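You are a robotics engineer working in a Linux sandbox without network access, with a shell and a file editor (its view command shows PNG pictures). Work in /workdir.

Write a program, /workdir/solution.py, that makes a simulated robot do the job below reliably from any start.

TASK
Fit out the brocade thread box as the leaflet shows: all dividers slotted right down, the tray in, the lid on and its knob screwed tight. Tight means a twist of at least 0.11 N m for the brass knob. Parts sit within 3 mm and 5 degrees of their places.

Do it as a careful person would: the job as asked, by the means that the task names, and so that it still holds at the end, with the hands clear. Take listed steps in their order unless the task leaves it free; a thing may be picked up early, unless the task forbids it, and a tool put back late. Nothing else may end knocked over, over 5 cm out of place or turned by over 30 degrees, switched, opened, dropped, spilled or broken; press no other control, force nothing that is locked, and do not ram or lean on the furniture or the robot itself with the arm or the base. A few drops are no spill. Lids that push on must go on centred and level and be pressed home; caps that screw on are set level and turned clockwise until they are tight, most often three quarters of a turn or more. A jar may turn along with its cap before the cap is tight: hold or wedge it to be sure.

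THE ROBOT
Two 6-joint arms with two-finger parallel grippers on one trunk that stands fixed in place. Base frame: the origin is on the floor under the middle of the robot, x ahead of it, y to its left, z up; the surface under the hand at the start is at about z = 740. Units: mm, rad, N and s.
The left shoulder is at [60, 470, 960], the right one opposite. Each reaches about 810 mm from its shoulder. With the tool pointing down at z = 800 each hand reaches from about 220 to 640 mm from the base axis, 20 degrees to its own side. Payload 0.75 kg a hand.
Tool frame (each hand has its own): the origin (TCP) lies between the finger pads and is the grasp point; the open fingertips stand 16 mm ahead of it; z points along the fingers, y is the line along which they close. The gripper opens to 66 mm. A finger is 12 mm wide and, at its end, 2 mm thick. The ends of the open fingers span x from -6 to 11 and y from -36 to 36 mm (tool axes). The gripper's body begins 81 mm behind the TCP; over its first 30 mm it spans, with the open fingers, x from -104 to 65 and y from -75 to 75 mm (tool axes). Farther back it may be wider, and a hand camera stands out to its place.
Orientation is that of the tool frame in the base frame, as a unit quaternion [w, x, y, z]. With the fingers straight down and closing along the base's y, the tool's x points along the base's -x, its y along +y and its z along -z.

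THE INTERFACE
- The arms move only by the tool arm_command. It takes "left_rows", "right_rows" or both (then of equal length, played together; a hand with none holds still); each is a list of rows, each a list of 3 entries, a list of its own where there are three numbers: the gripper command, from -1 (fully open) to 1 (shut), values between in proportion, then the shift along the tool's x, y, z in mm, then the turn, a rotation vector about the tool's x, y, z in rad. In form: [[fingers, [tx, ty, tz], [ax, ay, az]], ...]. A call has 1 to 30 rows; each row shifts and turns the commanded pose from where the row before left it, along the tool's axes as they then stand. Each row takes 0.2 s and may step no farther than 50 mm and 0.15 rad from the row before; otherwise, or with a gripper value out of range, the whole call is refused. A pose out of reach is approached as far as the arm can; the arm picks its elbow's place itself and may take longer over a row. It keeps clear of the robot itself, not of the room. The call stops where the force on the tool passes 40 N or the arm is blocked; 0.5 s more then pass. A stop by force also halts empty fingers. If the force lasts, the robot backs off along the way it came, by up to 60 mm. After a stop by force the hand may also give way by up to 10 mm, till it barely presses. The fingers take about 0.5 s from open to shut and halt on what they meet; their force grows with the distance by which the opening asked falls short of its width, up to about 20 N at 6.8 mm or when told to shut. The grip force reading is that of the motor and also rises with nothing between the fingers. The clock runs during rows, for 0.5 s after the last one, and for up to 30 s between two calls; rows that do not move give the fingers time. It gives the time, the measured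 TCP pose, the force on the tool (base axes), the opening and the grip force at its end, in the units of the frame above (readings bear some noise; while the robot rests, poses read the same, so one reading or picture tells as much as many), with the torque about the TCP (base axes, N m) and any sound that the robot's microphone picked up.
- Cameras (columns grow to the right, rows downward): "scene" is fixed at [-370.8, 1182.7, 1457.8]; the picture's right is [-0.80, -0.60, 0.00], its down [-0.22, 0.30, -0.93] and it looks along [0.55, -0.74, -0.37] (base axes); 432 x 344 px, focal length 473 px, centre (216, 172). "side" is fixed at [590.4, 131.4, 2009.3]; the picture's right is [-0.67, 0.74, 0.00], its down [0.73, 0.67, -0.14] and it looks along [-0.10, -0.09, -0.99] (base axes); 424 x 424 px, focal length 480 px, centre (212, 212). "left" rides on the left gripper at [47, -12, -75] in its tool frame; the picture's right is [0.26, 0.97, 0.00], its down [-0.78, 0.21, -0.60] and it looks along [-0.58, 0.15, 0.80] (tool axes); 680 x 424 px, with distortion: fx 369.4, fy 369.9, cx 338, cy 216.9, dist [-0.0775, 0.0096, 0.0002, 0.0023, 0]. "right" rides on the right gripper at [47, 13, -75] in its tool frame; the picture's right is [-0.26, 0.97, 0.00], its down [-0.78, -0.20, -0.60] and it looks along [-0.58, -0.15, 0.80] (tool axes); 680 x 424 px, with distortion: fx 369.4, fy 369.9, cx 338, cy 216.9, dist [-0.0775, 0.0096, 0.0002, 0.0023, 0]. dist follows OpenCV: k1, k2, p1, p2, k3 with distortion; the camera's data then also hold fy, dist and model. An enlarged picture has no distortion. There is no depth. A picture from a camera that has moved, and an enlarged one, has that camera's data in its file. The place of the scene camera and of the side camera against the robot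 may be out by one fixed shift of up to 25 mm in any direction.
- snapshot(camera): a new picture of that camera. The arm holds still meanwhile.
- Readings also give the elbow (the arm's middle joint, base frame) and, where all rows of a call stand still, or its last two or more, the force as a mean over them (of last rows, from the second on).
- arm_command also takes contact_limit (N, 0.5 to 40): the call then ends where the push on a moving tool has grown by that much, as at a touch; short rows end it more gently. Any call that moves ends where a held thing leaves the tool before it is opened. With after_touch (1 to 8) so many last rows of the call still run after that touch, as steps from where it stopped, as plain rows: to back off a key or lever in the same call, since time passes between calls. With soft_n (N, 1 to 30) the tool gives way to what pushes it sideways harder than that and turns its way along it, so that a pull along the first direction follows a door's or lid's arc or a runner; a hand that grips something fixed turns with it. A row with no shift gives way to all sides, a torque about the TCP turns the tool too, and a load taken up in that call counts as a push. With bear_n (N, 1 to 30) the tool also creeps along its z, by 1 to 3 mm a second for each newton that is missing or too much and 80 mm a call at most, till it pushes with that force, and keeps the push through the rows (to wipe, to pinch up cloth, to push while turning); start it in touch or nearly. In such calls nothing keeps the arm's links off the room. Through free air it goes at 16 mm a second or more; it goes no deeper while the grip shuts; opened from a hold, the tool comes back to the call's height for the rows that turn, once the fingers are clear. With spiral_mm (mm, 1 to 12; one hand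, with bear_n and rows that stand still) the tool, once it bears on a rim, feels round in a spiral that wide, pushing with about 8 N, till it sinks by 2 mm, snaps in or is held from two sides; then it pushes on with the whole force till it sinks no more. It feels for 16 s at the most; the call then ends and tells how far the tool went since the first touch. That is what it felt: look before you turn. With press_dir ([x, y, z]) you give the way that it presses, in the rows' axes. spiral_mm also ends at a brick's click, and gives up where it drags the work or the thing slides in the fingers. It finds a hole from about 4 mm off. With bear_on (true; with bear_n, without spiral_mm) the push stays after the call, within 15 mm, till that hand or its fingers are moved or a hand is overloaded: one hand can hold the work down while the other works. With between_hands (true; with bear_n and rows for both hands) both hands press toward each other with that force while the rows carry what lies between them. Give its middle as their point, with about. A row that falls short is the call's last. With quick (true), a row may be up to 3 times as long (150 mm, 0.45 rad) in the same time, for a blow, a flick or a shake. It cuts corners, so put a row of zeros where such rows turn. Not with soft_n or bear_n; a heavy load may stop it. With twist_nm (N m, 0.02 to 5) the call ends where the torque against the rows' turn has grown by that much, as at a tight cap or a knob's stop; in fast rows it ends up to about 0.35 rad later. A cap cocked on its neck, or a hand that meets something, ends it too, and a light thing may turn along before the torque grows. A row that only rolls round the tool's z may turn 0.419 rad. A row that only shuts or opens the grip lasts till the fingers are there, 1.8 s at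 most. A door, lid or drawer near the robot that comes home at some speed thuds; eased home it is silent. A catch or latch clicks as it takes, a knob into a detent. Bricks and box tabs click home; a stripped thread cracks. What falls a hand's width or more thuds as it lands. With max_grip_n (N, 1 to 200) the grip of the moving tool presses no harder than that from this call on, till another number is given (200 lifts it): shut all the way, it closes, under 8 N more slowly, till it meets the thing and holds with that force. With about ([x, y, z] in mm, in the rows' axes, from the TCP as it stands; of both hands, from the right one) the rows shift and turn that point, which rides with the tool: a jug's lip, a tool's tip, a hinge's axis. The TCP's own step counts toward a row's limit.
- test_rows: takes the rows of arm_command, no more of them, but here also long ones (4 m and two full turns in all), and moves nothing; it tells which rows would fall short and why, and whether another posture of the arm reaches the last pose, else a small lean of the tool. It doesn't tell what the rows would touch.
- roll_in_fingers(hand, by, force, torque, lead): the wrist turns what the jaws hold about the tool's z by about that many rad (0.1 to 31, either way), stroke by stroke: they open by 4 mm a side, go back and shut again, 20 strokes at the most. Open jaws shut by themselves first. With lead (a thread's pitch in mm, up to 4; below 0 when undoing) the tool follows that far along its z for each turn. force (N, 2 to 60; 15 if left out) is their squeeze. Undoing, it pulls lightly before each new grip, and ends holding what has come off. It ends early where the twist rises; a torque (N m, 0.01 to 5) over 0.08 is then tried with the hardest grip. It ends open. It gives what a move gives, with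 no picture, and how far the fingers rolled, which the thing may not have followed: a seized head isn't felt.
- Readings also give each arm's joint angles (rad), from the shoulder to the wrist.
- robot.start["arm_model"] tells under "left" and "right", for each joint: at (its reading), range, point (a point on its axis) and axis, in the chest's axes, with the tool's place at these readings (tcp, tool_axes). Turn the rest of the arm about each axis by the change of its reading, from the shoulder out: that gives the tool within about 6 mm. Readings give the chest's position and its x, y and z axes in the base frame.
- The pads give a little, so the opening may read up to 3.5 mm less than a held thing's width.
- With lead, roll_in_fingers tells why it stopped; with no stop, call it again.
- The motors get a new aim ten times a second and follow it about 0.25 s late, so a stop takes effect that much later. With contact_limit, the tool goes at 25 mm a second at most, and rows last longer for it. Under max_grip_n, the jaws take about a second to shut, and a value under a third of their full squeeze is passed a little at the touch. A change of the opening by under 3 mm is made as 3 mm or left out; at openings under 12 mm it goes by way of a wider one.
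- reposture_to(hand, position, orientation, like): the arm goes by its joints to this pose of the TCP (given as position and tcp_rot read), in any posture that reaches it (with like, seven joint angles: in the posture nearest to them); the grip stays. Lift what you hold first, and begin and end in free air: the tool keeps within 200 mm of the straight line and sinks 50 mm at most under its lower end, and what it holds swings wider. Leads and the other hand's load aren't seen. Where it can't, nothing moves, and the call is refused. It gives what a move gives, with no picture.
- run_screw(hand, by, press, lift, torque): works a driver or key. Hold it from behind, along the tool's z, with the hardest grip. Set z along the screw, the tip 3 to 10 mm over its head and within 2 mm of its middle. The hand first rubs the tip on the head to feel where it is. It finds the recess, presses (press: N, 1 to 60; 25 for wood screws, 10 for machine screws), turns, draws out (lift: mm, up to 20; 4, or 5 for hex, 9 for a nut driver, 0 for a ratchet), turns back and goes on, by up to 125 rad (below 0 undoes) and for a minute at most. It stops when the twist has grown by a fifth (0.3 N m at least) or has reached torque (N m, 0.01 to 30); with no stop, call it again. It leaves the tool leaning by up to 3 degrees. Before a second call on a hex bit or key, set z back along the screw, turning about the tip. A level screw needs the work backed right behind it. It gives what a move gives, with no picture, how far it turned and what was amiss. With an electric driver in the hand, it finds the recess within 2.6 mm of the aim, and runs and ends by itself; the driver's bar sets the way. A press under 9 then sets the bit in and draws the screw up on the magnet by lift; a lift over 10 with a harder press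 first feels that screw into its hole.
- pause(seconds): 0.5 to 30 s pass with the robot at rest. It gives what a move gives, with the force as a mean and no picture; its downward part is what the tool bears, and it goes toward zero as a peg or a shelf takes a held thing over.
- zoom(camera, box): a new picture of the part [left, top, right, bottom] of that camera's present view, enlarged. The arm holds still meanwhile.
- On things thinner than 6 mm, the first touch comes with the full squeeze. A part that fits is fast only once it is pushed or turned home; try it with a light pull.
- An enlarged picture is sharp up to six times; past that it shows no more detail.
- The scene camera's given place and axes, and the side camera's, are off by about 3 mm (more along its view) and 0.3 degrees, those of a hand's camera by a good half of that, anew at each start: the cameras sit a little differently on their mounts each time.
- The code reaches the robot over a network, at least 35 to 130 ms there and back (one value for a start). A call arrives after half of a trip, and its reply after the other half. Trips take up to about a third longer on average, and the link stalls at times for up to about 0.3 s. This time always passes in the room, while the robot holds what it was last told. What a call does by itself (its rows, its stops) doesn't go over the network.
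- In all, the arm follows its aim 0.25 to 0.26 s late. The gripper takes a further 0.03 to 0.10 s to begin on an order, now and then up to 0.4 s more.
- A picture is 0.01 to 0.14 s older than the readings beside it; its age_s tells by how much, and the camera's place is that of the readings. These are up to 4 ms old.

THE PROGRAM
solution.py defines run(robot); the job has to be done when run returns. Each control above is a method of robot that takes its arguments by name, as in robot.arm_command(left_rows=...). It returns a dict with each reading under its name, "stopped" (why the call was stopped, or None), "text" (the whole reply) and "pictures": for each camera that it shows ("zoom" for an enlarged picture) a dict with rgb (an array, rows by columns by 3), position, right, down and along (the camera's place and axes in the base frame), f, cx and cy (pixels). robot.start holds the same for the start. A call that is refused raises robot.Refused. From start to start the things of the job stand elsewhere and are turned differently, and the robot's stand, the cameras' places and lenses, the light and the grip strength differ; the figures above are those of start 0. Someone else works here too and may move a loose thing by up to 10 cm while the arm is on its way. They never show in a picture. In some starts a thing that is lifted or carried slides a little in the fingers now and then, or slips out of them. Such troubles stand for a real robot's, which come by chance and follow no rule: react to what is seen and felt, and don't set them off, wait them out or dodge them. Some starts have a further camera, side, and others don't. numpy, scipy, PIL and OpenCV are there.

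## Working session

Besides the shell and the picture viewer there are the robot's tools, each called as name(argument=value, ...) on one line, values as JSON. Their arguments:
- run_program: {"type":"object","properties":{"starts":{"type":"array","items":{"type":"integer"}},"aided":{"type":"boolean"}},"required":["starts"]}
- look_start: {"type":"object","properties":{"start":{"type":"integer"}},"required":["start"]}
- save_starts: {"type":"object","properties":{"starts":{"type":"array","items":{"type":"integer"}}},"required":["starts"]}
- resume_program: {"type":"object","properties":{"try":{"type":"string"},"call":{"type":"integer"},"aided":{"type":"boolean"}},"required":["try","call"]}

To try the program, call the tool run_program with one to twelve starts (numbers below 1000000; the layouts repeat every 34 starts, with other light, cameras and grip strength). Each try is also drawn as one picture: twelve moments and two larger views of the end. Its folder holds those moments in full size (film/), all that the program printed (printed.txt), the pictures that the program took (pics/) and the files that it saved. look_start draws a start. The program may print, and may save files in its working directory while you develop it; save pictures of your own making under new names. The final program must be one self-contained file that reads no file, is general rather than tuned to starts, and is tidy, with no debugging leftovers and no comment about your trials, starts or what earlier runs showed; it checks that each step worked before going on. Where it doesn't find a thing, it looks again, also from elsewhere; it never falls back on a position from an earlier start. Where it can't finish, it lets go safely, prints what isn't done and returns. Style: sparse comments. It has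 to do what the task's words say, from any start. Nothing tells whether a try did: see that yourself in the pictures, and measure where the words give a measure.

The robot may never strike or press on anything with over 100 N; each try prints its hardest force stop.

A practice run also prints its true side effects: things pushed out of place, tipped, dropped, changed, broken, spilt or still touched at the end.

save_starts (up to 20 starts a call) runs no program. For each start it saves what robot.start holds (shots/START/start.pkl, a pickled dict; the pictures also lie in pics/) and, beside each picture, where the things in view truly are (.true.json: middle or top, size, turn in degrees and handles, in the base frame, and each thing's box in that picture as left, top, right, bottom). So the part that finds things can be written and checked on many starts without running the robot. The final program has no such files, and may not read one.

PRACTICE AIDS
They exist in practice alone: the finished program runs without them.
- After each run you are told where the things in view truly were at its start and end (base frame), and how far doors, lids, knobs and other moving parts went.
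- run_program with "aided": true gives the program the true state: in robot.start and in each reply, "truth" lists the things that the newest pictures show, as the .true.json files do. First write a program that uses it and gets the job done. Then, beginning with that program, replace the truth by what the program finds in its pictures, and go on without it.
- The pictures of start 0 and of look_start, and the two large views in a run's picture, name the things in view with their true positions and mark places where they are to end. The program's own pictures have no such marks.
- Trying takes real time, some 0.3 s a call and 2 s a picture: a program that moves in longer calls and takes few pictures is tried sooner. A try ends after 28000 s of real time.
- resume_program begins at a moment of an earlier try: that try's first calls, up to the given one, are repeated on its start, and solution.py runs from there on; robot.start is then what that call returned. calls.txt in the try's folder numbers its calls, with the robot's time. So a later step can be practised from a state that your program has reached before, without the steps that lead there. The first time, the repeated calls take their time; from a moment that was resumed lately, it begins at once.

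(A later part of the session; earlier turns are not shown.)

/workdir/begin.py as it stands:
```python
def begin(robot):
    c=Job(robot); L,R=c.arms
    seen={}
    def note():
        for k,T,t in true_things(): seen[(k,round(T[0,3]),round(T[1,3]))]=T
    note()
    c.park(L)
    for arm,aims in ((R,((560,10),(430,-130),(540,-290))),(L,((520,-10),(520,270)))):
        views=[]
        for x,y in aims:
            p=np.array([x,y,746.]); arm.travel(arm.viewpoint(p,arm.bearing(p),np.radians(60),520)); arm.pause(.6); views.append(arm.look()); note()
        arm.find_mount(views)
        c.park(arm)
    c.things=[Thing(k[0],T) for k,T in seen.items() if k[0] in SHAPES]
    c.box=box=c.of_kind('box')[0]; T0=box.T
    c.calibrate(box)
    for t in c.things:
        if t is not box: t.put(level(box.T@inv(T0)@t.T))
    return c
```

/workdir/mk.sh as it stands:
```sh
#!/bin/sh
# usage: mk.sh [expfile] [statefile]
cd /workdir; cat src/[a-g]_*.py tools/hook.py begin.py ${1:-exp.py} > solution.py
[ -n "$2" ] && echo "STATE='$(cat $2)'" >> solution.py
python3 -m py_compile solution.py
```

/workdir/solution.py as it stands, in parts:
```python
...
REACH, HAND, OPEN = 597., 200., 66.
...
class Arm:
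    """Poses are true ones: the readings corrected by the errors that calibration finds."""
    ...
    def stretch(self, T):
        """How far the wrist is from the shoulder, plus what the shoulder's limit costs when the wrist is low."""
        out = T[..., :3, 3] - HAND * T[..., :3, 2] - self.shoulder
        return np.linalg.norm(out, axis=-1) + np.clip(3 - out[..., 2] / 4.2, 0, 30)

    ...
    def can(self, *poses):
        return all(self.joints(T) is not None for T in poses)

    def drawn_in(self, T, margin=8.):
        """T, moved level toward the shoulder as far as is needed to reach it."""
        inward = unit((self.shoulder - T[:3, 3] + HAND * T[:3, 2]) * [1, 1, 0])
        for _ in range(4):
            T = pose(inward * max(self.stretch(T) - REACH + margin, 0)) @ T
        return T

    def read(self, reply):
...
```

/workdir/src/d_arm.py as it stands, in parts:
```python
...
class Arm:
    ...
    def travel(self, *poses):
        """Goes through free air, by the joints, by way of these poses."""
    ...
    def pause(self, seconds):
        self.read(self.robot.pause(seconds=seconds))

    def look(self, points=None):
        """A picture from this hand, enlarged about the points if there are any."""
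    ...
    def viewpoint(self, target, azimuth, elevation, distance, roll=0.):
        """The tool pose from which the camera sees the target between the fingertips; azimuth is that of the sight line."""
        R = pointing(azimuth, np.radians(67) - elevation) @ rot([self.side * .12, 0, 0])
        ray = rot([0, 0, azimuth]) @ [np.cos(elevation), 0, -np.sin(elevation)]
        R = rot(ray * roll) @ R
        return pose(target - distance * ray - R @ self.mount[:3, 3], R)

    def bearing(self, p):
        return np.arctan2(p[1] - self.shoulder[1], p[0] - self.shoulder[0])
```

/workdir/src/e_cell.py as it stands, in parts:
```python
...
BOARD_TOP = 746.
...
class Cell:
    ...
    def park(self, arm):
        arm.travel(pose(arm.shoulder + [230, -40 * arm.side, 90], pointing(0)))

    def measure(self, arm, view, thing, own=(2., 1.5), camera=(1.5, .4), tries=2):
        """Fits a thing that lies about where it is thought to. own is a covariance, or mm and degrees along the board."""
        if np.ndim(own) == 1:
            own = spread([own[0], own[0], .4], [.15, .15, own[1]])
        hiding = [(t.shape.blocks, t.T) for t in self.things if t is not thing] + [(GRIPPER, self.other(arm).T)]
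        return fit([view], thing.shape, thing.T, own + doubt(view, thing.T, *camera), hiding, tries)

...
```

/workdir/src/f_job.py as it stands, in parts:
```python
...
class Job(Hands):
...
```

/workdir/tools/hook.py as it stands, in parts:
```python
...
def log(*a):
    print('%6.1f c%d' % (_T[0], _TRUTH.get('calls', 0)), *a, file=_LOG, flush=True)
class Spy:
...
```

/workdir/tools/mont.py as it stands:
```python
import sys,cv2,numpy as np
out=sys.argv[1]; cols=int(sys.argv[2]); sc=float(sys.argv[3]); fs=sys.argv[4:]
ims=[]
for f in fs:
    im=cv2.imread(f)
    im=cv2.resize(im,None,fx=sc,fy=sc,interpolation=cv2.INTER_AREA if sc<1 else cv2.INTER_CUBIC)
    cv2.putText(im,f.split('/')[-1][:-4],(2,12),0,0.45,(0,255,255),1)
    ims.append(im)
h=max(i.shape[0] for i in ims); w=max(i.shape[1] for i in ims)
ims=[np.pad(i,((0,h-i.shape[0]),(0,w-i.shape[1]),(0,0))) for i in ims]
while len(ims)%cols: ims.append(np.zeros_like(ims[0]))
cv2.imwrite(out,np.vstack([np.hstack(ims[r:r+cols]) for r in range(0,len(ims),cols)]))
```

```bash
cd /workdir; ls runs/019_start2/v00[1-6].pkl runs/012_start29/v00[1-6].pkl runs/007_start*/v001.pkl runs/011_start5/v001.pkl runs/019_start28/v001.pkl; rm -f /tmp/m.png; python3 tools/mont.py /tmp/m.png 3 0.75 runs/019_start2/v00[1-5].jpg shots/2/pics/000_scene.png runs/012_start29/v00[1-5].jpg shots/29/pics/000_scene.png; cat /tmp/t5.py | head -60
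```

```text
runs/011_start5/v001.pkl
runs/012_start29/v001.pkl
runs/012_start29/v002.pkl
runs/012_start29/v003.pkl
runs/012_start29/v004.pkl
runs/012_start29/v005.pkl
runs/012_start29/v006.pkl
exec(open('/workdir/tools/dev.py').read())
items=pickle.load(open('/tmp/items.pkl','rb'))
for v,T,o in items['low']:
    if v.f[0]>600: break
v.T=inv(T)@v.T
print(v.T[:3,3])
# corners of the two stubs in the enlarged picture: top face far pair (at the card), top face near pair, foot near pair
for z in (10,12,14):
    print(z,v.on_plane([(222,104),(277,114),(233,44),(291,54),(545,183),(596,196),(569,139),(623,150)],z)[:,:2].round(1).tolist())
print(v.on_plane([(243,17),(296,28),(572,111),(622,121)],0)[:,:2].round(1).tolist())ls: cannot access 'runs/019_start2/v00[1-6].pkl': No such file or directory
ls: cannot access 'runs/007_start*/v001.pkl': No such file or directory
ls: cannot access 'runs/019_start28/v001.pkl': No such file or directory
[ WARN:0@0.006] global loadsave.cpp:275 findDecoder imread_('runs/019_start2/v00[1-5].jpg'): can't open/read file: check file path/integrity
Traceback (most recent call last):
  File "/workdir/tools/mont.py", line 6, in <module>
    im=cv2.resize(im,None,fx=sc,fy=sc,interpolation=cv2.INTER_AREA if sc<1 else cv2.INTER_CUBIC)
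cv2.error: OpenCV(4.12.0) /io/opencv/modules/imgproc/src/resize.cpp:4208: error: (-215:Assertion failed) !ssize.empty() in function 'resize'
```

View /tmp/m.png

```text
The path /tmp/m.png does not exist. Please provide a valid path.
```

```bash
cd /workdir; for d in runs/*; do echo $d $(ls $d | grep -c 'v0.*pkl') $(ls $d | grep 'v0.*pkl' | head -1) $(ls $d/pics 2>/dev/null| wc -l); done; du -sh runs; df -h /workdir | tail -1
```

```text
runs/003_start1 0 30
runs/004_start28 0 32
runs/005_start28 0 8
runs/006_start28 0 58
runs/007_start1 0 96
runs/007_start4 0 96
runs/007_start9 0 96
runs/008_start28 0 10
runs/009_start28 0 8
runs/010_start28 0 8
runs/010_start4 0 8
runs/011_start5 4 v001.pkl 16
runs/012_start29 24 v001.pkl 56
runs/012_start5 24 v001.pkl 56
runs/013_start5 20 v001.pkl 48
runs/014_start5 22 v001.pkl 52
runs/015_start5 25 v001.pkl 58
runs/016_start28 62 v001.pkl 132
runs/017_start28 52 v001.pkl 112
runs/018_start28 59 v001.pkl 126
runs/019_start2 0 8
runs/019_start28 0 8
runs/020_start28 24 v001.pkl 56
runs/021_start28 29 v001.pkl 66
runs/022_start28 61 v001.pkl 130
runs/023_start28 29 v043.pkl 60
runs/024_start28 7 v072.pkl 16
runs/025_start28 39 v043.pkl 80
runs/026_start28 13 v069.pkl 28
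runs/027_start28 17 v069.pkl 36
runs/028_start28 1 v086.pkl 4
runs/029_start28 14 v086.pkl 30
runs/030_start28 0 24
925M	runs
/dev/vda        252G  2.6G   79G   4% /
```

```bash
cd /workdir; rm -f /tmp/m.png; python3 tools/mont.py /tmp/m.png 3 0.75 runs/012_start5/v00[1-5].jpg shots/5/pics/000_scene.png runs/012_start29/v00[1-5].jpg shots/29/pics/000_scene.png; head -30 runs/012_start5/log.txt | cut -c1-200
```

```text
  30.3 c21   fit v006 box 0.86/271 [618.2  37.7 742.9] yaw -88.6 tilt 2.3 step [ 2.3 -6.8 -3.1] [-2.  -1.3  1.4] true [625.0, 40.0] 746.0 -90.0 0
  34.6 c24   fit v007 box 0.84/326 [623.2  37.2 750.4] yaw -89.4 tilt 1.4 step [ 2.8 -1.8  4.4] [-0.9 -1.1  0.1] true [625.0, 40.0] 746.0 -90.0 0
  40.3 c27   fit v008 box 0.84/284 [632.2  46.7 746.9] yaw -89.4 tilt 0.2 step [0.4 0.1 0.7] [-0.2 -0.  -0.2] true [625.0, 40.0] 746.0 -90.0 0
  46.1 c30   fit v009 box 0.88/244 [632.1  46.7 746.6] yaw -89.1 tilt 0.1 step [ 0.3 -0.   0.3] [0.1 0.1 0.1] true [625.0, 40.0] 746.0 -90.0 0
  51.1 c33   fit v010 box 0.82/270 [632.3  47.3 746.7] yaw -89.2 tilt 0.1 step [-0.2  0.2  0.5] [-0.1  0.1  0.1] true [625.0, 40.0] 746.0 -90.0 0
  54.9 c36   fit v011 box 0.79/297 [632.2  47.1 746.5] yaw -89.4 tilt 0.2 step [-0.1  0.1  0.2] [-0.1 -0.1 -0.1] true [625.0, 40.0] 746.0 -90.0 0
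  61.1 c39   fit v012 box 0.83/349 [632.6  47.2 746.3] yaw -89.2 tilt 0.2 step [-0.2  0.5  0. ] [ 0.2 -0.1  0.1] true [625.0, 40.0] 746.0 -90.0 0
  65.8 c42   fit v013 box 0.80/230 [632.2  46.6 747.1] yaw -89.3 tilt 0.1 step [0.5 0.1 0.8] [-0.1 -0.  -0. ] true [625.0, 40.0] 746.0 -90.0 0
  75.5 c46   fit v014 box 0.85/261 [624.8  41.3 753.2] yaw -92.3 tilt 1.8 step [ 5.6 -7.4  6.9] [ 0.1  1.8 -3. ] true [625.0, 40.0] 746.0 -90.0 0
  80.5 c49   fit v015 box 0.82/293 [634.6  51.4 747.1] yaw -89.4 tilt 1.2 step [-6.   4.2  1.2] [1.  0.7 0.4] true [625.0, 40.0] 746.0 -90.0 0
  80.5 c49 calib [623.   35.  745.7] yaw -90.7 tilt 0.0 [0.7 0.5 0.5 0.5 0.8 0.5 0.7 0.5 0.9 0.7]
  80.5 c49    left [ 1.23  0.07 -0.37 -1.96 -0.72 -0.94 -0.11  0.04 -0.12 -0.03] [ 1.94 -1.85 -0.77] [ 0.02 -0.03 -0.04]
  80.5 c49    right [-0.33  0.23  0.03 -0.1   1.1  -2.2  -0.06  0.01  0.09 -0.02] [0.82 2.15 2.51] [-0.25 -0.1  -0.09]
  87.0 c52   fit v016 box 0.86/184 [622.4  36.1 745.9] yaw -90.7 tilt 0.2 step [-1.2 -0.6  0.1] [0.  0.2 0. ] true [625.0, 40.0] 746.0 -90.0 0
  92.8 c55   fit v017 box 0.84/251 [621.5  34.9 744.7] yaw -90.6 tilt 0.3 step [ 0.1 -1.5 -1.1] [-0.3 -0.1  0.1] true [625.0, 40.0] 746.0 -90.0 0
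  97.8 c58   fit v018 box 0.87/245 [622.2  35.  744.6] yaw -90.7 tilt 0.3 step [-0.  -0.7 -1.1] [-0.3  0.1  0.1] true [625.0, 40.0] 746.0 -90.0 0
 101.8 c61   fit v019 box 0.88/269 [623.7  35.6 745.8] yaw -90.9 tilt 0.1 step [-0.7  0.7  0.1] [ 0.1  0.1 -0.2] true [625.0, 40.0] 746.0 -90.0 0
 108.0 c64   fit v020 box 0.84/331 [622.7  34.1 745.1] yaw -90.6 tilt 0.2 step [ 0.9 -0.2 -0.7] [-0.2  0.1  0.1] true [625.0, 40.0] 746.0 -90.0 0
 112.7 c67   fit v021 box 0.89/228 [621.6  35.4 745.1] yaw -90.7 tilt 0.1 step [-0.4 -1.3 -0.6] [-0.1  0.   0.1] true [625.0, 40.0] 746.0 -90.0 0
 117.5 c68 calib [624.   34.9 744.4] yaw -90.5 tilt 0.0 [0.8 0.8 1.2 0.7 0.5 0.6 1.  0.7 0.8 1.  0.7 1.  1.  0.9 1.1 0.7]
 117.5 c68    left [ 1.2   0.14 -0.4  -1.99 -0.83 -0.75 -0.07 -0.02 -0.15 -0.07] [ 1.61 -2.49  0.26] [ 0.03 -0.02 -0.03]
 117.5 c68    right [-0.53  0.05  0.18  0.09  0.96 -2.72  0.01 -0.1  -0.12 -0.08] [0.93 1.07 4.87] [-0.18 -0.09 -0.09]
 117.5 c68 cpu 5.834240008
 117.5 c68 no
 117.5 c68 no
```

View /tmp/m.png

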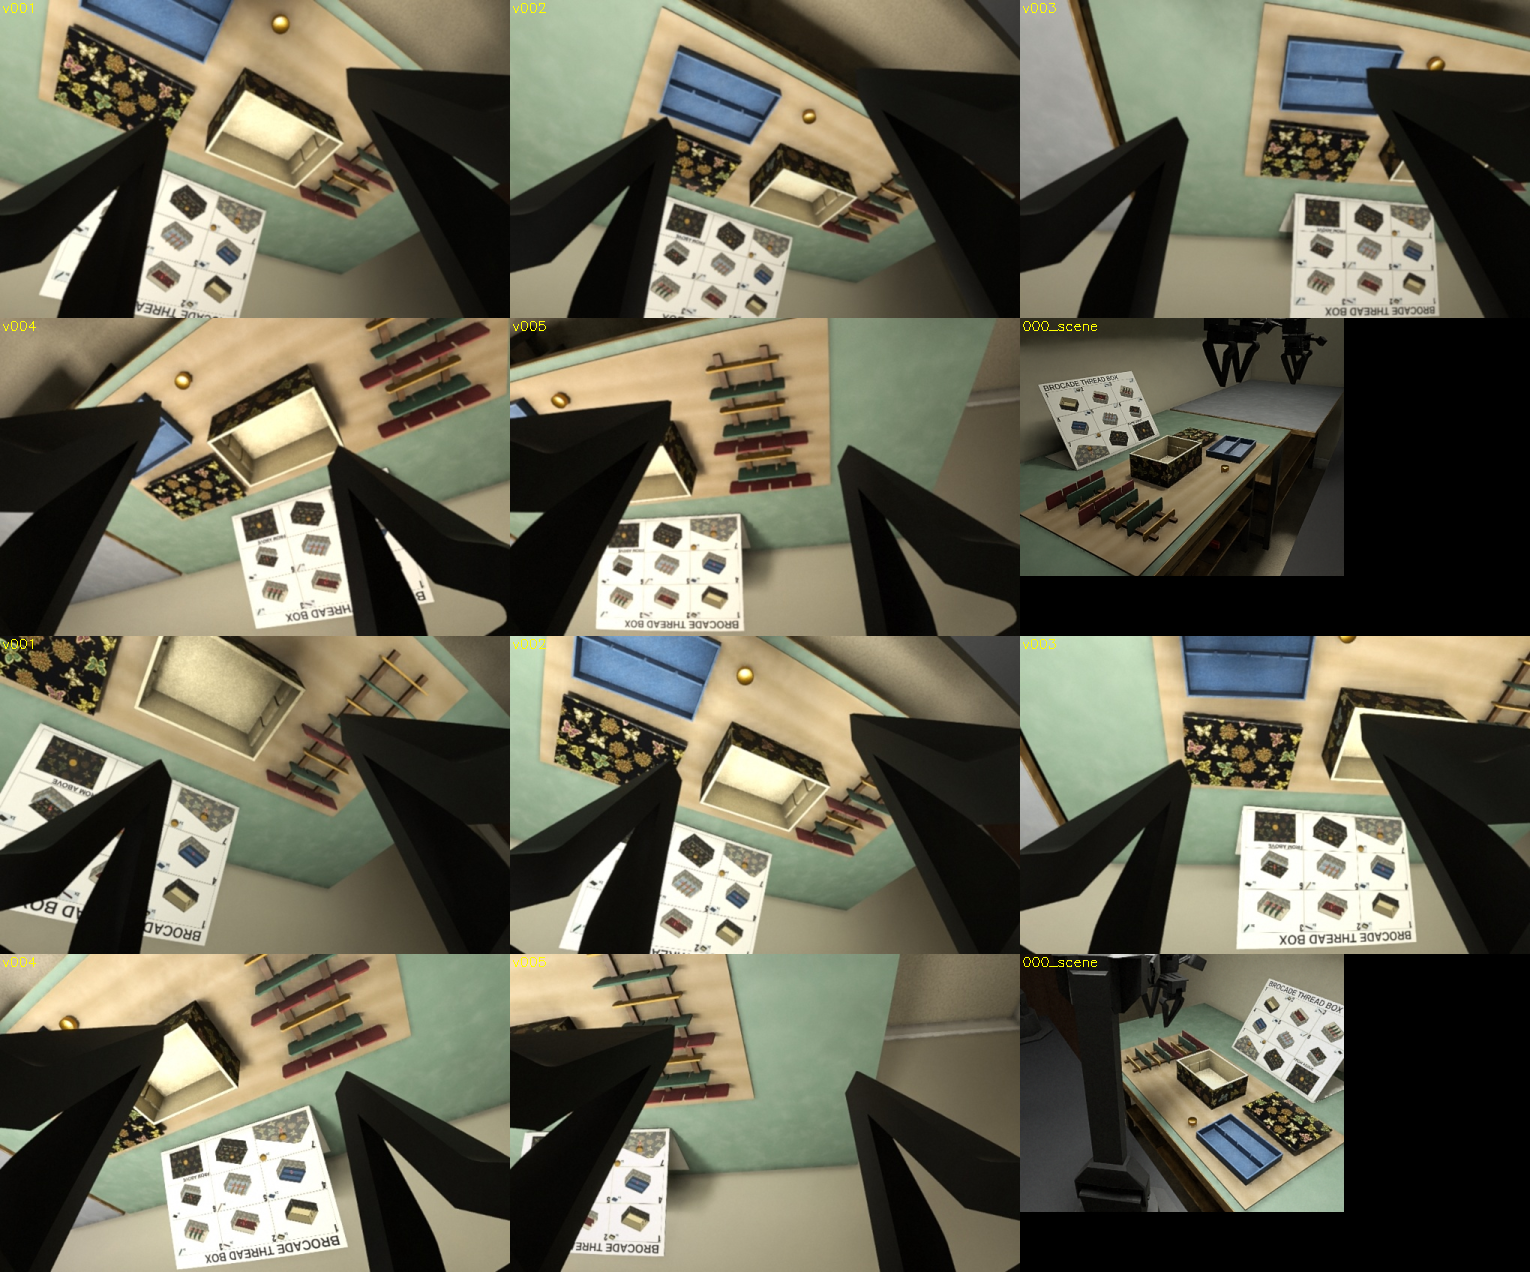

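```bash
cd /workdir; cat > exp6.py <<'EOF'
def run(robot):
    c=Job(Spy(robot)); L,R=c.arms
    c.park(L)
    for arm,aims in ((R,((560,0),(420,-130),(520,-300))),(L,((560,0),(420,130),(540,300)))):
        for x,y in aims:
            p=np.array([x,y,746.]); arm.travel(arm.viewpoint(p,arm.bearing(p),np.radians(62),560)); arm.pause(.6); arm.look()
        c.park(arm)
EOF
./mk.sh exp6.py
```

```text
(no output)
```

run_program(starts=[34,36,41,42,47,51,53,63], aided=true)

```text
start 34: the program crashed; ended at 3 s after 1 calls; force stops 0; side effects: none; picture: runs/031_start34/film.png
truly, at the start (base frame, mm): low divider middle [365.0, 200.0, 757.0], turned -90.0 degrees; cross divider middle [405.0, 200.0, 766.0], turned -90.0 degrees; low divider middle [445.0, 200.0, 757.0], turned -90.0 degrees; cross divider middle [485.0, 200.0, 766.0], turned -90.0 degrees; long divider middle [525.0, 200.0, 766.0], turned -90.0 degrees; low divider middle [565.0, 200.0, 757.0], turned -90.0 degrees; cross divider middle [605.0, 200.0, 766.0], turned -90.0 degrees; long divider middle [645.0, 200.0, 766.0], turned -90.0 degrees; lift-out tray middle [394.0, -393.0, 759.0], turned -68.0 degrees; brocade lid middle [595.0, -320.0, 768.0], turned -92.0 degrees; brass knob middle [336.0, -106.0, 755.0], turned -170.0 degrees; brocade thread box middle [525.0, -60.0, 785.0], turned -90.0 degrees; cartonnage board middle [505.0, -60.0, 749.0], turned -90.0 degrees
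truly, at the end (base frame, mm): low divider middle [365.0, 200.0, 757.0], turned -90.0 degrees; cross divider middle [405.0, 200.0, 766.0], turned -90.0 degrees; low divider middle [445.0, 200.0, 757.0], turned -90.0 degrees; cross divider middle [485.0, 200.0, 766.0], turned -90.0 degrees; long divider middle [525.0, 200.0, 766.0], turned -90.0 degrees; low divider middle [565.0, 200.0, 757.0], turned -90.0 degrees; cross divider middle [605.0, 200.0, 766.0], turned -90.0 degrees; long divider middle [645.0, 200.0, 766.0], turned -90.0 degrees; lift-out tray middle [394.0, -393.0, 759.0], turned -68.0 degrees; brocade lid middle [595.0, -320.0, 768.0], turned -92.0 degrees; brass knob middle [336.0, -106.0, 755.0], turned -170.0 degrees; brocade thread box middle [525.0, -60.0, 785.0], turned -90.0 degrees; cartonnage board middle [505.0, -60.0, 749.0], turned -90.0 degrees
Traceback (most recent call last):
  File "solution.py", line 1358, in run
    p=np.array([x,y,746.]); arm.travel(arm.viewpoint(p,arm.bearing(p),np.radians(62),560)); arm.pause(.6); arm.look()
                            ~~~~~~~~~~^^^^^^^^^^^^^^^^^^^^^^^^^^^^^^^^^^^^^^^^^^^^^^^^^^^^
  File "solution.py", line 674, in travel
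    raise Trouble(f'the {self.name} arm has no posture for a pose')
<run_path>.Trouble: the right arm has no posture for a pose

start 36: the program crashed; ended at 4 s after 1 calls; force stops 0; side effects: none; picture: runs/031_start36/film.png
truly, at the start (base frame, mm): low divider middle [465.0, 350.0, 757.0], turned -90.0 degrees; cross divider middle [505.0, 350.0, 766.0], turned -90.0 degrees; low divider middle [545.0, 350.0, 757.0], turned -90.0 degrees; cross divider middle [585.0, 350.0, 766.0], turned -90.0 degrees; long divider middle [625.0, 350.0, 766.0], turned -90.0 degrees; low divider middle [665.0, 350.0, 757.0], turned -90.0 degrees; cross divider middle [705.0, 350.0, 766.0], turned -90.0 degrees; long divider middle [745.0, 350.0, 766.0], turned -90.0 degrees; lift-out tray middle [519.0, -245.0, 759.0], turned -102.0 degrees; brocade lid middle [695.0, -170.0, 768.0], turned -92.0 degrees; brass knob middle [416.0, -33.0, 755.0], turned 21.0 degrees; brocade thread box middle [625.0, 90.0, 785.0], turned -90.0 degrees; cartonnage board middle [605.0, 90.0, 749.0], turned -90.0 degrees
truly, at the end (base frame, mm): low divider middle [465.0, 350.0, 757.0], turned -90.0 degrees; cross divider middle [505.0, 350.0, 766.0], turned -90.0 degrees; low divider middle [545.0, 350.0, 757.0], turned -90.0 degrees; cross divider middle [585.0, 350.0, 766.0], turned -90.0 degrees; long divider middle [625.0, 350.0, 766.0], turned -90.0 degrees; low divider middle [665.0, 350.0, 757.0], turned -90.0 degrees; cross divider middle [705.0, 350.0, 766.0], turned -90.0 degrees; long divider middle [745.0, 350.0, 766.0], turned -90.0 degrees; lift-out tray middle [519.0, -245.0, 759.0], turned -102.0 degrees; brocade lid middle [695.0, -170.0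, 768.0], turned -92.0 degrees; brass knob middle [416.0, -33.0, 755.0], turned 21.0 degrees; brocade thread box middle [625.0, 90.0, 785.0], turned -90.0 degrees; cartonnage board middle [605.0, 90.0, 749.0], turned -90.0 degrees
Traceback (most recent call last):
  File "solution.py", line 1358, in run
    p=np.array([x,y,746.]); arm.travel(arm.viewpoint(p,arm.bearing(p),np.radians(62),560)); arm.pause(.6); arm.look()
                            ~~~~~~~~~~^^^^^^^^^^^^^^^^^^^^^^^^^^^^^^^^^^^^^^^^^^^^^^^^^^^^
  File "solution.py", line 674, in travel
    raise Trouble(f'the {self.name} arm has no posture for a pose')
<run_path>.Trouble: the right arm has no posture for a pose

start 41: the program crashed; ended at 2 s after 1 calls; force stops 0; side effects: none; picture: runs/031_start41/film.png
truly, at the start (base frame, mm): low divider middle [315.0, 250.0, 757.0], turned -90.0 degrees; cross divider middle [355.0, 250.0, 766.0], turned -90.0 degrees; low divider middle [395.0, 250.0, 757.0], turned -90.0 degrees; cross divider middle [435.0, 250.0, 766.0], turned -90.0 degrees; long divider middle [475.0, 250.0, 766.0], turned -90.0 degrees; low divider middle [515.0, 250.0, 757.0], turned -90.0 degrees; cross divider middle [555.0, 250.0, 766.0], turned -90.0 degrees; long divider middle [595.0, 250.0, 766.0], turned -90.0 degrees; lift-out tray middle [352.0, -357.0, 759.0], turned 72.0 degrees; brocade lid middle [545.0, -270.0, 768.0], turned -92.0 degrees; brass knob middle [275.0, -155.0, 755.0], turned -25.0 degrees; brocade thread box middle [475.0, -10.0, 785.0], turned -90.0 degrees; cartonnage board middle [455.0, -10.0, 749.0], turned -90.0 degrees
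truly, at the end (base frame, mm): low divider middle [315.0, 250.0, 757.0], turned -90.0 degrees; cross divider middle [355.0, 250.0, 766.0], turned -90.0 degrees; low divider middle [395.0, 250.0, 757.0], turned -90.0 degrees; cross divider middle [435.0, 250.0, 766.0], turned -90.0 degrees; long divider middle [475.0, 250.0, 766.0], turned -90.0 degrees; low divider middle [515.0, 250.0, 757.0], turned -90.0 degrees; cross divider middle [555.0, 250.0, 766.0], turned -90.0 degrees; long divider middle [595.0, 250.0, 766.0], turned -90.0 degrees; lift-out tray middle [352.0, -357.0, 759.0], turned 72.0 degrees; brocade lid middle [545.0, -270.0, 768.0], turned -92.0 degrees; brass knob middle [275.0, -155.0, 755.0], turned -25.0 degrees; brocade thread box middle [475.0, -10.0, 785.0], turned -90.0 degrees; cartonnage board middle [455.0, -10.0, 749.0], turned -90.0 degrees
Traceback (most recent call last):
  File "solution.py", line 1358, in run
    p=np.array([x,y,746.]); arm.travel(arm.viewpoint(p,arm.bearing(p),np.radians(62),560)); arm.pause(.6); arm.look()
                            ~~~~~~~~~~^^^^^^^^^^^^^^^^^^^^^^^^^^^^^^^^^^^^^^^^^^^^^^^^^^^^
  File "solution.py", line 674, in travel
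    raise Trouble(f'the {self.name} arm has no posture for a pose')
<run_path>.Trouble: the right arm has no posture for a pose

start 42: the program crashed; ended at 3 s after 1 calls; force stops 0; side effects: none; picture: runs/031_start42/film.png
truly, at the start (base frame, mm): low divider middle [415.0, 200.0, 757.0], turned -90.0 degrees; cross divider middle [455.0, 200.0, 766.0], turned -90.0 degrees; low divider middle [495.0, 200.0, 757.0], turned -90.0 degrees; cross divider middle [535.0, 200.0, 766.0], turned -90.0 degrees; long divider middle [575.0, 200.0, 766.0], turned -90.0 degrees; low divider middle [615.0, 200.0, 757.0], turned -90.0 degrees; cross divider middle [655.0, 200.0, 766.0], turned -90.0 degrees; long divider middle [695.0, 200.0, 766.0], turned -90.0 degrees; lift-out tray middle [465.0, -320.0, 759.0], turned -87.0 degrees; brocade lid middle [645.0, -320.0, 768.0], turned -92.0 degrees; brass knob middle [371.0, -111.0, 755.0], turned 158.0 degrees; brocade thread box middle [575.0, -60.0, 785.0], turned -90.0 degrees; cartonnage board middle [555.0, -60.0, 749.0], turned -90.0 degrees
truly, at the end (base frame, mm): low divider middle [415.0, 200.0, 757.0], turned -90.0 degrees; cross divider middle [455.0, 200.0, 766.0], turned -90.0 degrees; low divider middle [495.0, 200.0, 757.0], turned -90.0 degrees; cross divider middle [535.0, 200.0, 766.0], turned -90.0 degrees; long divider middle [575.0, 200.0, 766.0], turned -90.0 degrees; low divider middle [615.0, 200.0, 757.0], turned -90.0 degrees; cross divider middle [655.0, 200.0, 766.0], turned -90.0 degrees; long divider middle [695.0, 200.0, 766.0], turned -90.0 degrees; lift-out tray middle [465.0, -320.0, 759.0], turned -87.0 degrees; brocade lid middle [645.0,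 -320.0, 768.0], turned -92.0 degrees; brass knob middle [371.0, -111.0, 755.0], turned 158.0 degrees; brocade thread box middle [575.0, -60.0, 785.0], turned -90.0 degrees; cartonnage board middle [555.0, -60.0, 749.0], turned -90.0 degrees
Traceback (most recent call last):
  File "solution.py", line 1358, in run
    p=np.array([x,y,746.]); arm.travel(arm.viewpoint(p,arm.bearing(p),np.radians(62),560)); arm.pause(.6); arm.look()
                            ~~~~~~~~~~^^^^^^^^^^^^^^^^^^^^^^^^^^^^^^^^^^^^^^^^^^^^^^^^^^^^
  File "solution.py", line 674, in travel
    raise Trouble(f'the {self.name} arm has no posture for a pose')
<run_path>.Trouble: the right arm has no posture for a pose

start 47: the program crashed; ended at 2 s after 1 calls; force stops 0; side effects: none; picture: runs/031_start47/film.png
truly, at the start (base frame, mm): low divider middle [465.0, 300.0, 757.0], turned -90.0 degrees; cross divider middle [505.0, 300.0, 766.0], turned -90.0 degrees; low divider middle [545.0, 300.0, 757.0], turned -90.0 degrees; cross divider middle [585.0, 300.0, 766.0], turned -90.0 degrees; long divider middle [625.0, 300.0, 766.0], turned -90.0 degrees; low divider middle [665.0, 300.0, 757.0], turned -90.0 degrees; cross divider middle [705.0, 300.0, 766.0], turned -90.0 degrees; long divider middle [745.0, 300.0, 766.0], turned -90.0 degrees; lift-out tray middle [505.0, -284.0, 759.0], turned -113.0 degrees; brocade lid middle [695.0, -220.0, 768.0], turned -92.0 degrees; brass knob middle [425.0, 10.0, 755.0], turned -135.0 degrees; brocade thread box middle [625.0, 40.0, 785.0], turned -90.0 degrees; cartonnage board middle [605.0, 40.0, 749.0], turned -90.0 degrees
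truly, at the end (base frame, mm): low divider middle [465.0, 300.0, 757.0], turned -90.0 degrees; cross divider middle [505.0, 300.0, 766.0], turned -90.0 degrees; low divider middle [545.0, 300.0, 757.0], turned -90.0 degrees; cross divider middle [585.0, 300.0, 766.0], turned -90.0 degrees; long divider middle [625.0, 300.0, 766.0], turned -90.0 degrees; low divider middle [665.0, 300.0, 757.0], turned -90.0 degrees; cross divider middle [705.0, 300.0, 766.0], turned -90.0 degrees; long divider middle [745.0, 300.0, 766.0], turned -90.0 degrees; lift-out tray middle [505.0, -284.0, 759.0], turned -113.0 degrees; brocade lid middle [695.0, -220.0, 768.0], turned -92.0 degrees; brass knob middle [425.0, 10.0, 755.0], turned -135.0 degrees; brocade thread box middle [625.0, 40.0, 785.0], turned -90.0 degrees; cartonnage board middle [605.0, 40.0, 749.0], turned -90.0 degrees
Traceback (most recent call last):
  File "solution.py", line 1358, in run
    p=np.array([x,y,746.]); arm.travel(arm.viewpoint(p,arm.bearing(p),np.radians(62),560)); arm.pause(.6); arm.look()
                            ~~~~~~~~~~^^^^^^^^^^^^^^^^^^^^^^^^^^^^^^^^^^^^^^^^^^^^^^^^^^^^
  File "solution.py", line 674, in travel
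    raise Trouble(f'the {self.name} arm has no posture for a pose')
<run_path>.Trouble: the right arm has no posture for a pose

start 51: the program crashed; ended at 2 s after 1 calls; force stops 0; side effects: none; picture: runs/031_start51/film.png
truly, at the start (base frame, mm): low divider middle [415.0, 350.0, 757.0], turned -90.0 degrees; cross divider middle [455.0, 350.0, 766.0], turned -90.0 degrees; low divider middle [495.0, 350.0, 757.0], turned -90.0 degrees; cross divider middle [535.0, 350.0, 766.0], turned -90.0 degrees; long divider middle [575.0, 350.0, 766.0], turned -90.0 degrees; low divider middle [615.0, 350.0, 757.0], turned -90.0 degrees; cross divider middle [655.0, 350.0, 766.0], turned -90.0 degrees; long divider middle [695.0, 350.0, 766.0], turned -90.0 degrees; lift-out tray middle [451.0, -165.0, 759.0], turned -176.0 degrees; brocade lid middle [645.0, -170.0, 768.0], turned -92.0 degrees; brass knob middle [393.0, 8.0, 755.0], turned 88.0 degrees; brocade thread box middle [575.0, 90.0, 785.0], turned -90.0 degrees; cartonnage board middle [555.0, 90.0, 749.0], turned -90.0 degrees
truly, at the end (base frame, mm): low divider middle [415.0, 350.0, 757.0], turned -90.0 degrees; cross divider middle [455.0, 350.0, 766.0], turned -90.0 degrees; low divider middle [495.0, 350.0, 757.0], turned -90.0 degrees; cross divider middle [535.0, 350.0, 766.0], turned -90.0 degrees; long divider middle [575.0, 350.0, 766.0], turned -90.0 degrees; low divider middle [615.0, 350.0, 757.0], turned -90.0 degrees; cross divider middle [655.0, 350.0, 766.0], turned -90.0 degrees; long divider middle [695.0, 350.0, 766.0], turned -90.0 degrees; lift-out tray middle [451.0, -165.0, 759.0], turned -176.0 degrees; brocade lid middle [645.0, -170.0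, 768.0], turned -92.0 degrees; brass knob middle [393.0, 8.0, 755.0], turned 88.0 degrees; brocade thread box middle [575.0, 90.0, 785.0], turned -90.0 degrees; cartonnage board middle [555.0, 90.0, 749.0], turned -90.0 degrees
Traceback (most recent call last):
  File "solution.py", line 1358, in run
    p=np.array([x,y,746.]); arm.travel(arm.viewpoint(p,arm.bearing(p),np.radians(62),560)); arm.pause(.6); arm.look()
                            ~~~~~~~~~~^^^^^^^^^^^^^^^^^^^^^^^^^^^^^^^^^^^^^^^^^^^^^^^^^^^^
  File "solution.py", line 674, in travel
    raise Trouble(f'the {self.name} arm has no posture for a pose')
<run_path>.Trouble: the right arm has no posture for a pose

start 53: the program crashed; ended at 2 s after 1 calls; force stops 0; side effects: none; picture: runs/031_start53/film.png
truly, at the start (base frame, mm): low divider middle [365.0, 300.0, 757.0], turned -90.0 degrees; cross divider middle [405.0, 300.0, 766.0], turned -90.0 degrees; low divider middle [445.0, 300.0, 757.0], turned -90.0 degrees; cross divider middle [485.0, 300.0, 766.0], turned -90.0 degrees; long divider middle [525.0, 300.0, 766.0], turned -90.0 degrees; low divider middle [565.0, 300.0, 757.0], turned -90.0 degrees; cross divider middle [605.0, 300.0, 766.0], turned -90.0 degrees; long divider middle [645.0, 300.0, 766.0], turned -90.0 degrees; lift-out tray middle [402.0, -247.0, 759.0], turned -11.0 degrees; brocade lid middle [595.0, -220.0, 768.0], turned -92.0 degrees; brass knob middle [363.0, -25.0, 755.0], turned -70.0 degrees; brocade thread box middle [525.0, 40.0, 785.0], turned -90.0 degrees; cartonnage board middle [505.0, 40.0, 749.0], turned -90.0 degrees
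truly, at the end (base frame, mm): low divider middle [365.0, 300.0, 757.0], turned -90.0 degrees; cross divider middle [405.0, 300.0, 766.0], turned -90.0 degrees; low divider middle [445.0, 300.0, 757.0], turned -90.0 degrees; cross divider middle [485.0, 300.0, 766.0], turned -90.0 degrees; long divider middle [525.0, 300.0, 766.0], turned -90.0 degrees; low divider middle [565.0, 300.0, 757.0], turned -90.0 degrees; cross divider middle [605.0, 300.0, 766.0], turned -90.0 degrees; long divider middle [645.0, 300.0, 766.0], turned -90.0 degrees; lift-out tray middle [402.0, -247.0, 759.0], turned -11.0 degrees; brocade lid middle [595.0, -220.0, 768.0], turned -92.0 degrees; brass knob middle [363.0, -25.0, 755.0], turned -70.0 degrees; brocade thread box middle [525.0, 40.0, 785.0], turned -90.0 degrees; cartonnage board middle [505.0, 40.0, 749.0], turned -90.0 degrees
Traceback (most recent call last):
  File "solution.py", line 1358, in run
    p=np.array([x,y,746.]); arm.travel(arm.viewpoint(p,arm.bearing(p),np.radians(62),560)); arm.pause(.6); arm.look()
                            ~~~~~~~~~~^^^^^^^^^^^^^^^^^^^^^^^^^^^^^^^^^^^^^^^^^^^^^^^^^^^^
  File "solution.py", line 674, in travel
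    raise Trouble(f'the {self.name} arm has no posture for a pose')
<run_path>.Trouble: the right arm has no posture for a pose

start 63: the program crashed; ended at 3 s after 1 calls; force stops 0; side effects: none; picture: runs/031_start63/film.png
truly, at the start (base frame, mm): low divider middle [365.0, 150.0, 757.0], turned -90.0 degrees; cross divider middle [405.0, 150.0, 766.0], turned -90.0 degrees; low divider middle [445.0, 150.0, 757.0], turned -90.0 degrees; cross divider middle [485.0, 150.0, 766.0], turned -90.0 degrees; long divider middle [525.0, 150.0, 766.0], turned -90.0 degrees; low divider middle [565.0, 150.0, 757.0], turned -90.0 degrees; cross divider middle [605.0, 150.0, 766.0], turned -90.0 degrees; long divider middle [645.0, 150.0, 766.0], turned -90.0 degrees; lift-out tray middle [415.0, -370.0, 759.0], turned -87.0 degrees; brocade lid middle [595.0, -370.0, 768.0], turned -92.0 degrees; brass knob middle [371.0, -228.0, 755.0], turned -2.0 degrees; brocade thread box middle [525.0, -110.0, 785.0], turned -90.0 degrees; cartonnage board middle [505.0, -110.0, 749.0], turned -90.0 degrees
truly, at the end (base frame, mm): low divider middle [365.0, 150.0, 757.0], turned -90.0 degrees; cross divider middle [405.0, 150.0, 766.0], turned -90.0 degrees; low divider middle [445.0, 150.0, 757.0], turned -90.0 degrees; cross divider middle [485.0, 150.0, 766.0], turned -90.0 degrees; long divider middle [525.0, 150.0, 766.0], turned -90.0 degrees; low divider middle [565.0, 150.0, 757.0], turned -90.0 degrees; cross divider middle [605.0, 150.0, 766.0], turned -90.0 degrees; long divider middle [645.0, 150.0, 766.0], turned -90.0 degrees; lift-out tray middle [415.0, -370.0, 759.0], turned -87.0 degrees; brocade lid middle [595.0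, -370.0, 768.0], turned -92.0 degrees; brass knob middle [371.0, -228.0, 755.0], turned -2.0 degrees; brocade thread box middle [525.0, -110.0, 785.0], turned -90.0 degrees; cartonnage board middle [505.0, -110.0, 749.0], turned -90.0 degrees
Traceback (most recent call last):
  File "solution.py", line 1358, in run
    p=np.array([x,y,746.]); arm.travel(arm.viewpoint(p,arm.bearing(p),np.radians(62),560)); arm.pause(.6); arm.look()
                            ~~~~~~~~~~^^^^^^^^^^^^^^^^^^^^^^^^^^^^^^^^^^^^^^^^^^^^^^^^^^^^
  File "solution.py", line 674, in travel
    raise Trouble(f'the {self.name} arm has no posture for a pose')
<run_path>.Trouble: the right arm has no posture for a pose
```

```bash
cd /workdir; ls -d runs/031*; rm -f /tmp/m.png; python3 tools/mont.py /tmp/m.png 6 0.45 runs/031*/v00[1-6].jpg
```

```text
runs/031_start34
runs/031_start36
runs/031_start41
runs/031_start42
runs/031_start47
runs/031_start51
runs/031_start53
runs/031_start63[ WARN:0@0.005] global loadsave.cpp:275 findDecoder imread_('runs/031*/v00[1-6].jpg'): can't open/read file: check file path/integrity
Traceback (most recent call last):
  File "/workdir/tools/mont.py", line 6, in <module>
    im=cv2.resize(im,None,fx=sc,fy=sc,interpolation=cv2.INTER_AREA if sc<1 else cv2.INTER_CUBIC)
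cv2.error: OpenCV(4.12.0) /io/opencv/modules/imgproc/src/resize.cpp:4208: error: (-215:Assertion failed) !ssize.empty() in function 'resize'
```

View /tmp/m.png

```text
The path /tmp/m.png does not exist. Please provide a valid path.
```

```bash
cd /workdir; rm -rf runs/031_*; python3 - <<'EOF'
p='src/e_cell.py'; s=open(p).read()
s=s.replace('''    def measure(self, arm''','''    def survey(self, arm, aim, turn=0., distance=520.):
        """A picture of the board about that point."""
        p = np.r_[aim[:2], BOARD_TOP]
        poses = [arm.viewpoint(p, arm.bearing(p) + np.radians(turn), np.radians(up), distance) for up in (62, 56, 50, 44, 38)]
        arm.travel(next((T for T in poses if arm.stretch(T) < REACH - 5 and arm.can(T)), arm.drawn_in(poses[2])))
        arm.pause(.6)
        return arm.look()

    def measure(self, arm''')
open(p,'w').write(s)
EOF
cat > exp6.py <<'EOF'
def main(robot):
    c=Job(robot); L,R=c.arms
    c.park(L)
    for arm,aims in ((R,((560,0),(420,-130),(520,-300))),(L,((560,0),(420,130),(540,300)))):
        for aim in aims: c.survey(arm,aim)
        c.park(arm)
EOF
cat > tail.py <<'EOF'
def run(robot):
    try: main(Spy(robot))
    except Exception as e:
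        log(_tb.format_exc()); print('EXC',repr(e))
EOF
cat > mk.sh <<'EOF'
#!/bin/sh
# usage: mk.sh [expfile] [statefile]
cd /workdir; cat src/[a-g]_*.py tools/hook.py ${1:-exp.py} tail.py > solution.py
[ -n "$2" ] && echo "STATE='$(cat $2)'" >> solution.py
python3 -m py_compile solution.py
EOF
python3 - <<'EOF'
exec(open('/workdir/tools/dev.py').read())
class Rb: pass
r=Rb(); r.start=pickle.load(open('/workdir/shots/0/start.pkl','rb')); print(r.start.keys())
for name,aims in (('right',((560,0),(420,-130),(520,-300))),('left',((560,0),(420,130),(540,300)))):
    arm=Arm(r,name)
    for aim in aims:
        p=np.r_[aim,746.]
        print(name,aim,[(up,round(float(arm.stretch(T))),arm.can(T)) for up in (62,56,50) for T in [arm.viewpoint(p,arm.bearing(p),np.radians(up),520)]])
EOF
./mk.sh exp6.py
```

```text
dict_keys(['stopped', 'text', 't', 'left_position', 'left_tcp_rot', 'left_force', 'left_ft_torque', 'left_opening', 'left_grip_force', 'left_joint angles', 'left_elbow', 'right_position', 'right_tcp_rot', 'right_force', 'right_ft_torque', 'right_opening', 'right_grip_force', 'right_joint angles', 'right_elbow', 'chest position', 'chest axes', 'pictures', 'arm_model'])
right (560, 0) [(62, 606, False), (56, 544, True), (50, 480, True)]
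right (420, -130) [(62, 470, True), (56, 415, True), (50, 359, True)]
right (520, -300) [(62, 467, True), (56, 412, True), (50, 357, True)]
left (560, 0) [(62, 606, False), (56, 544, True), (50, 480, True)]
left (420, 130) [(62, 470, True), (56, 415, True), (50, 359, True)]
left (540, 300) [(62, 479, True), (56, 423, True), (50, 366, True)]
```

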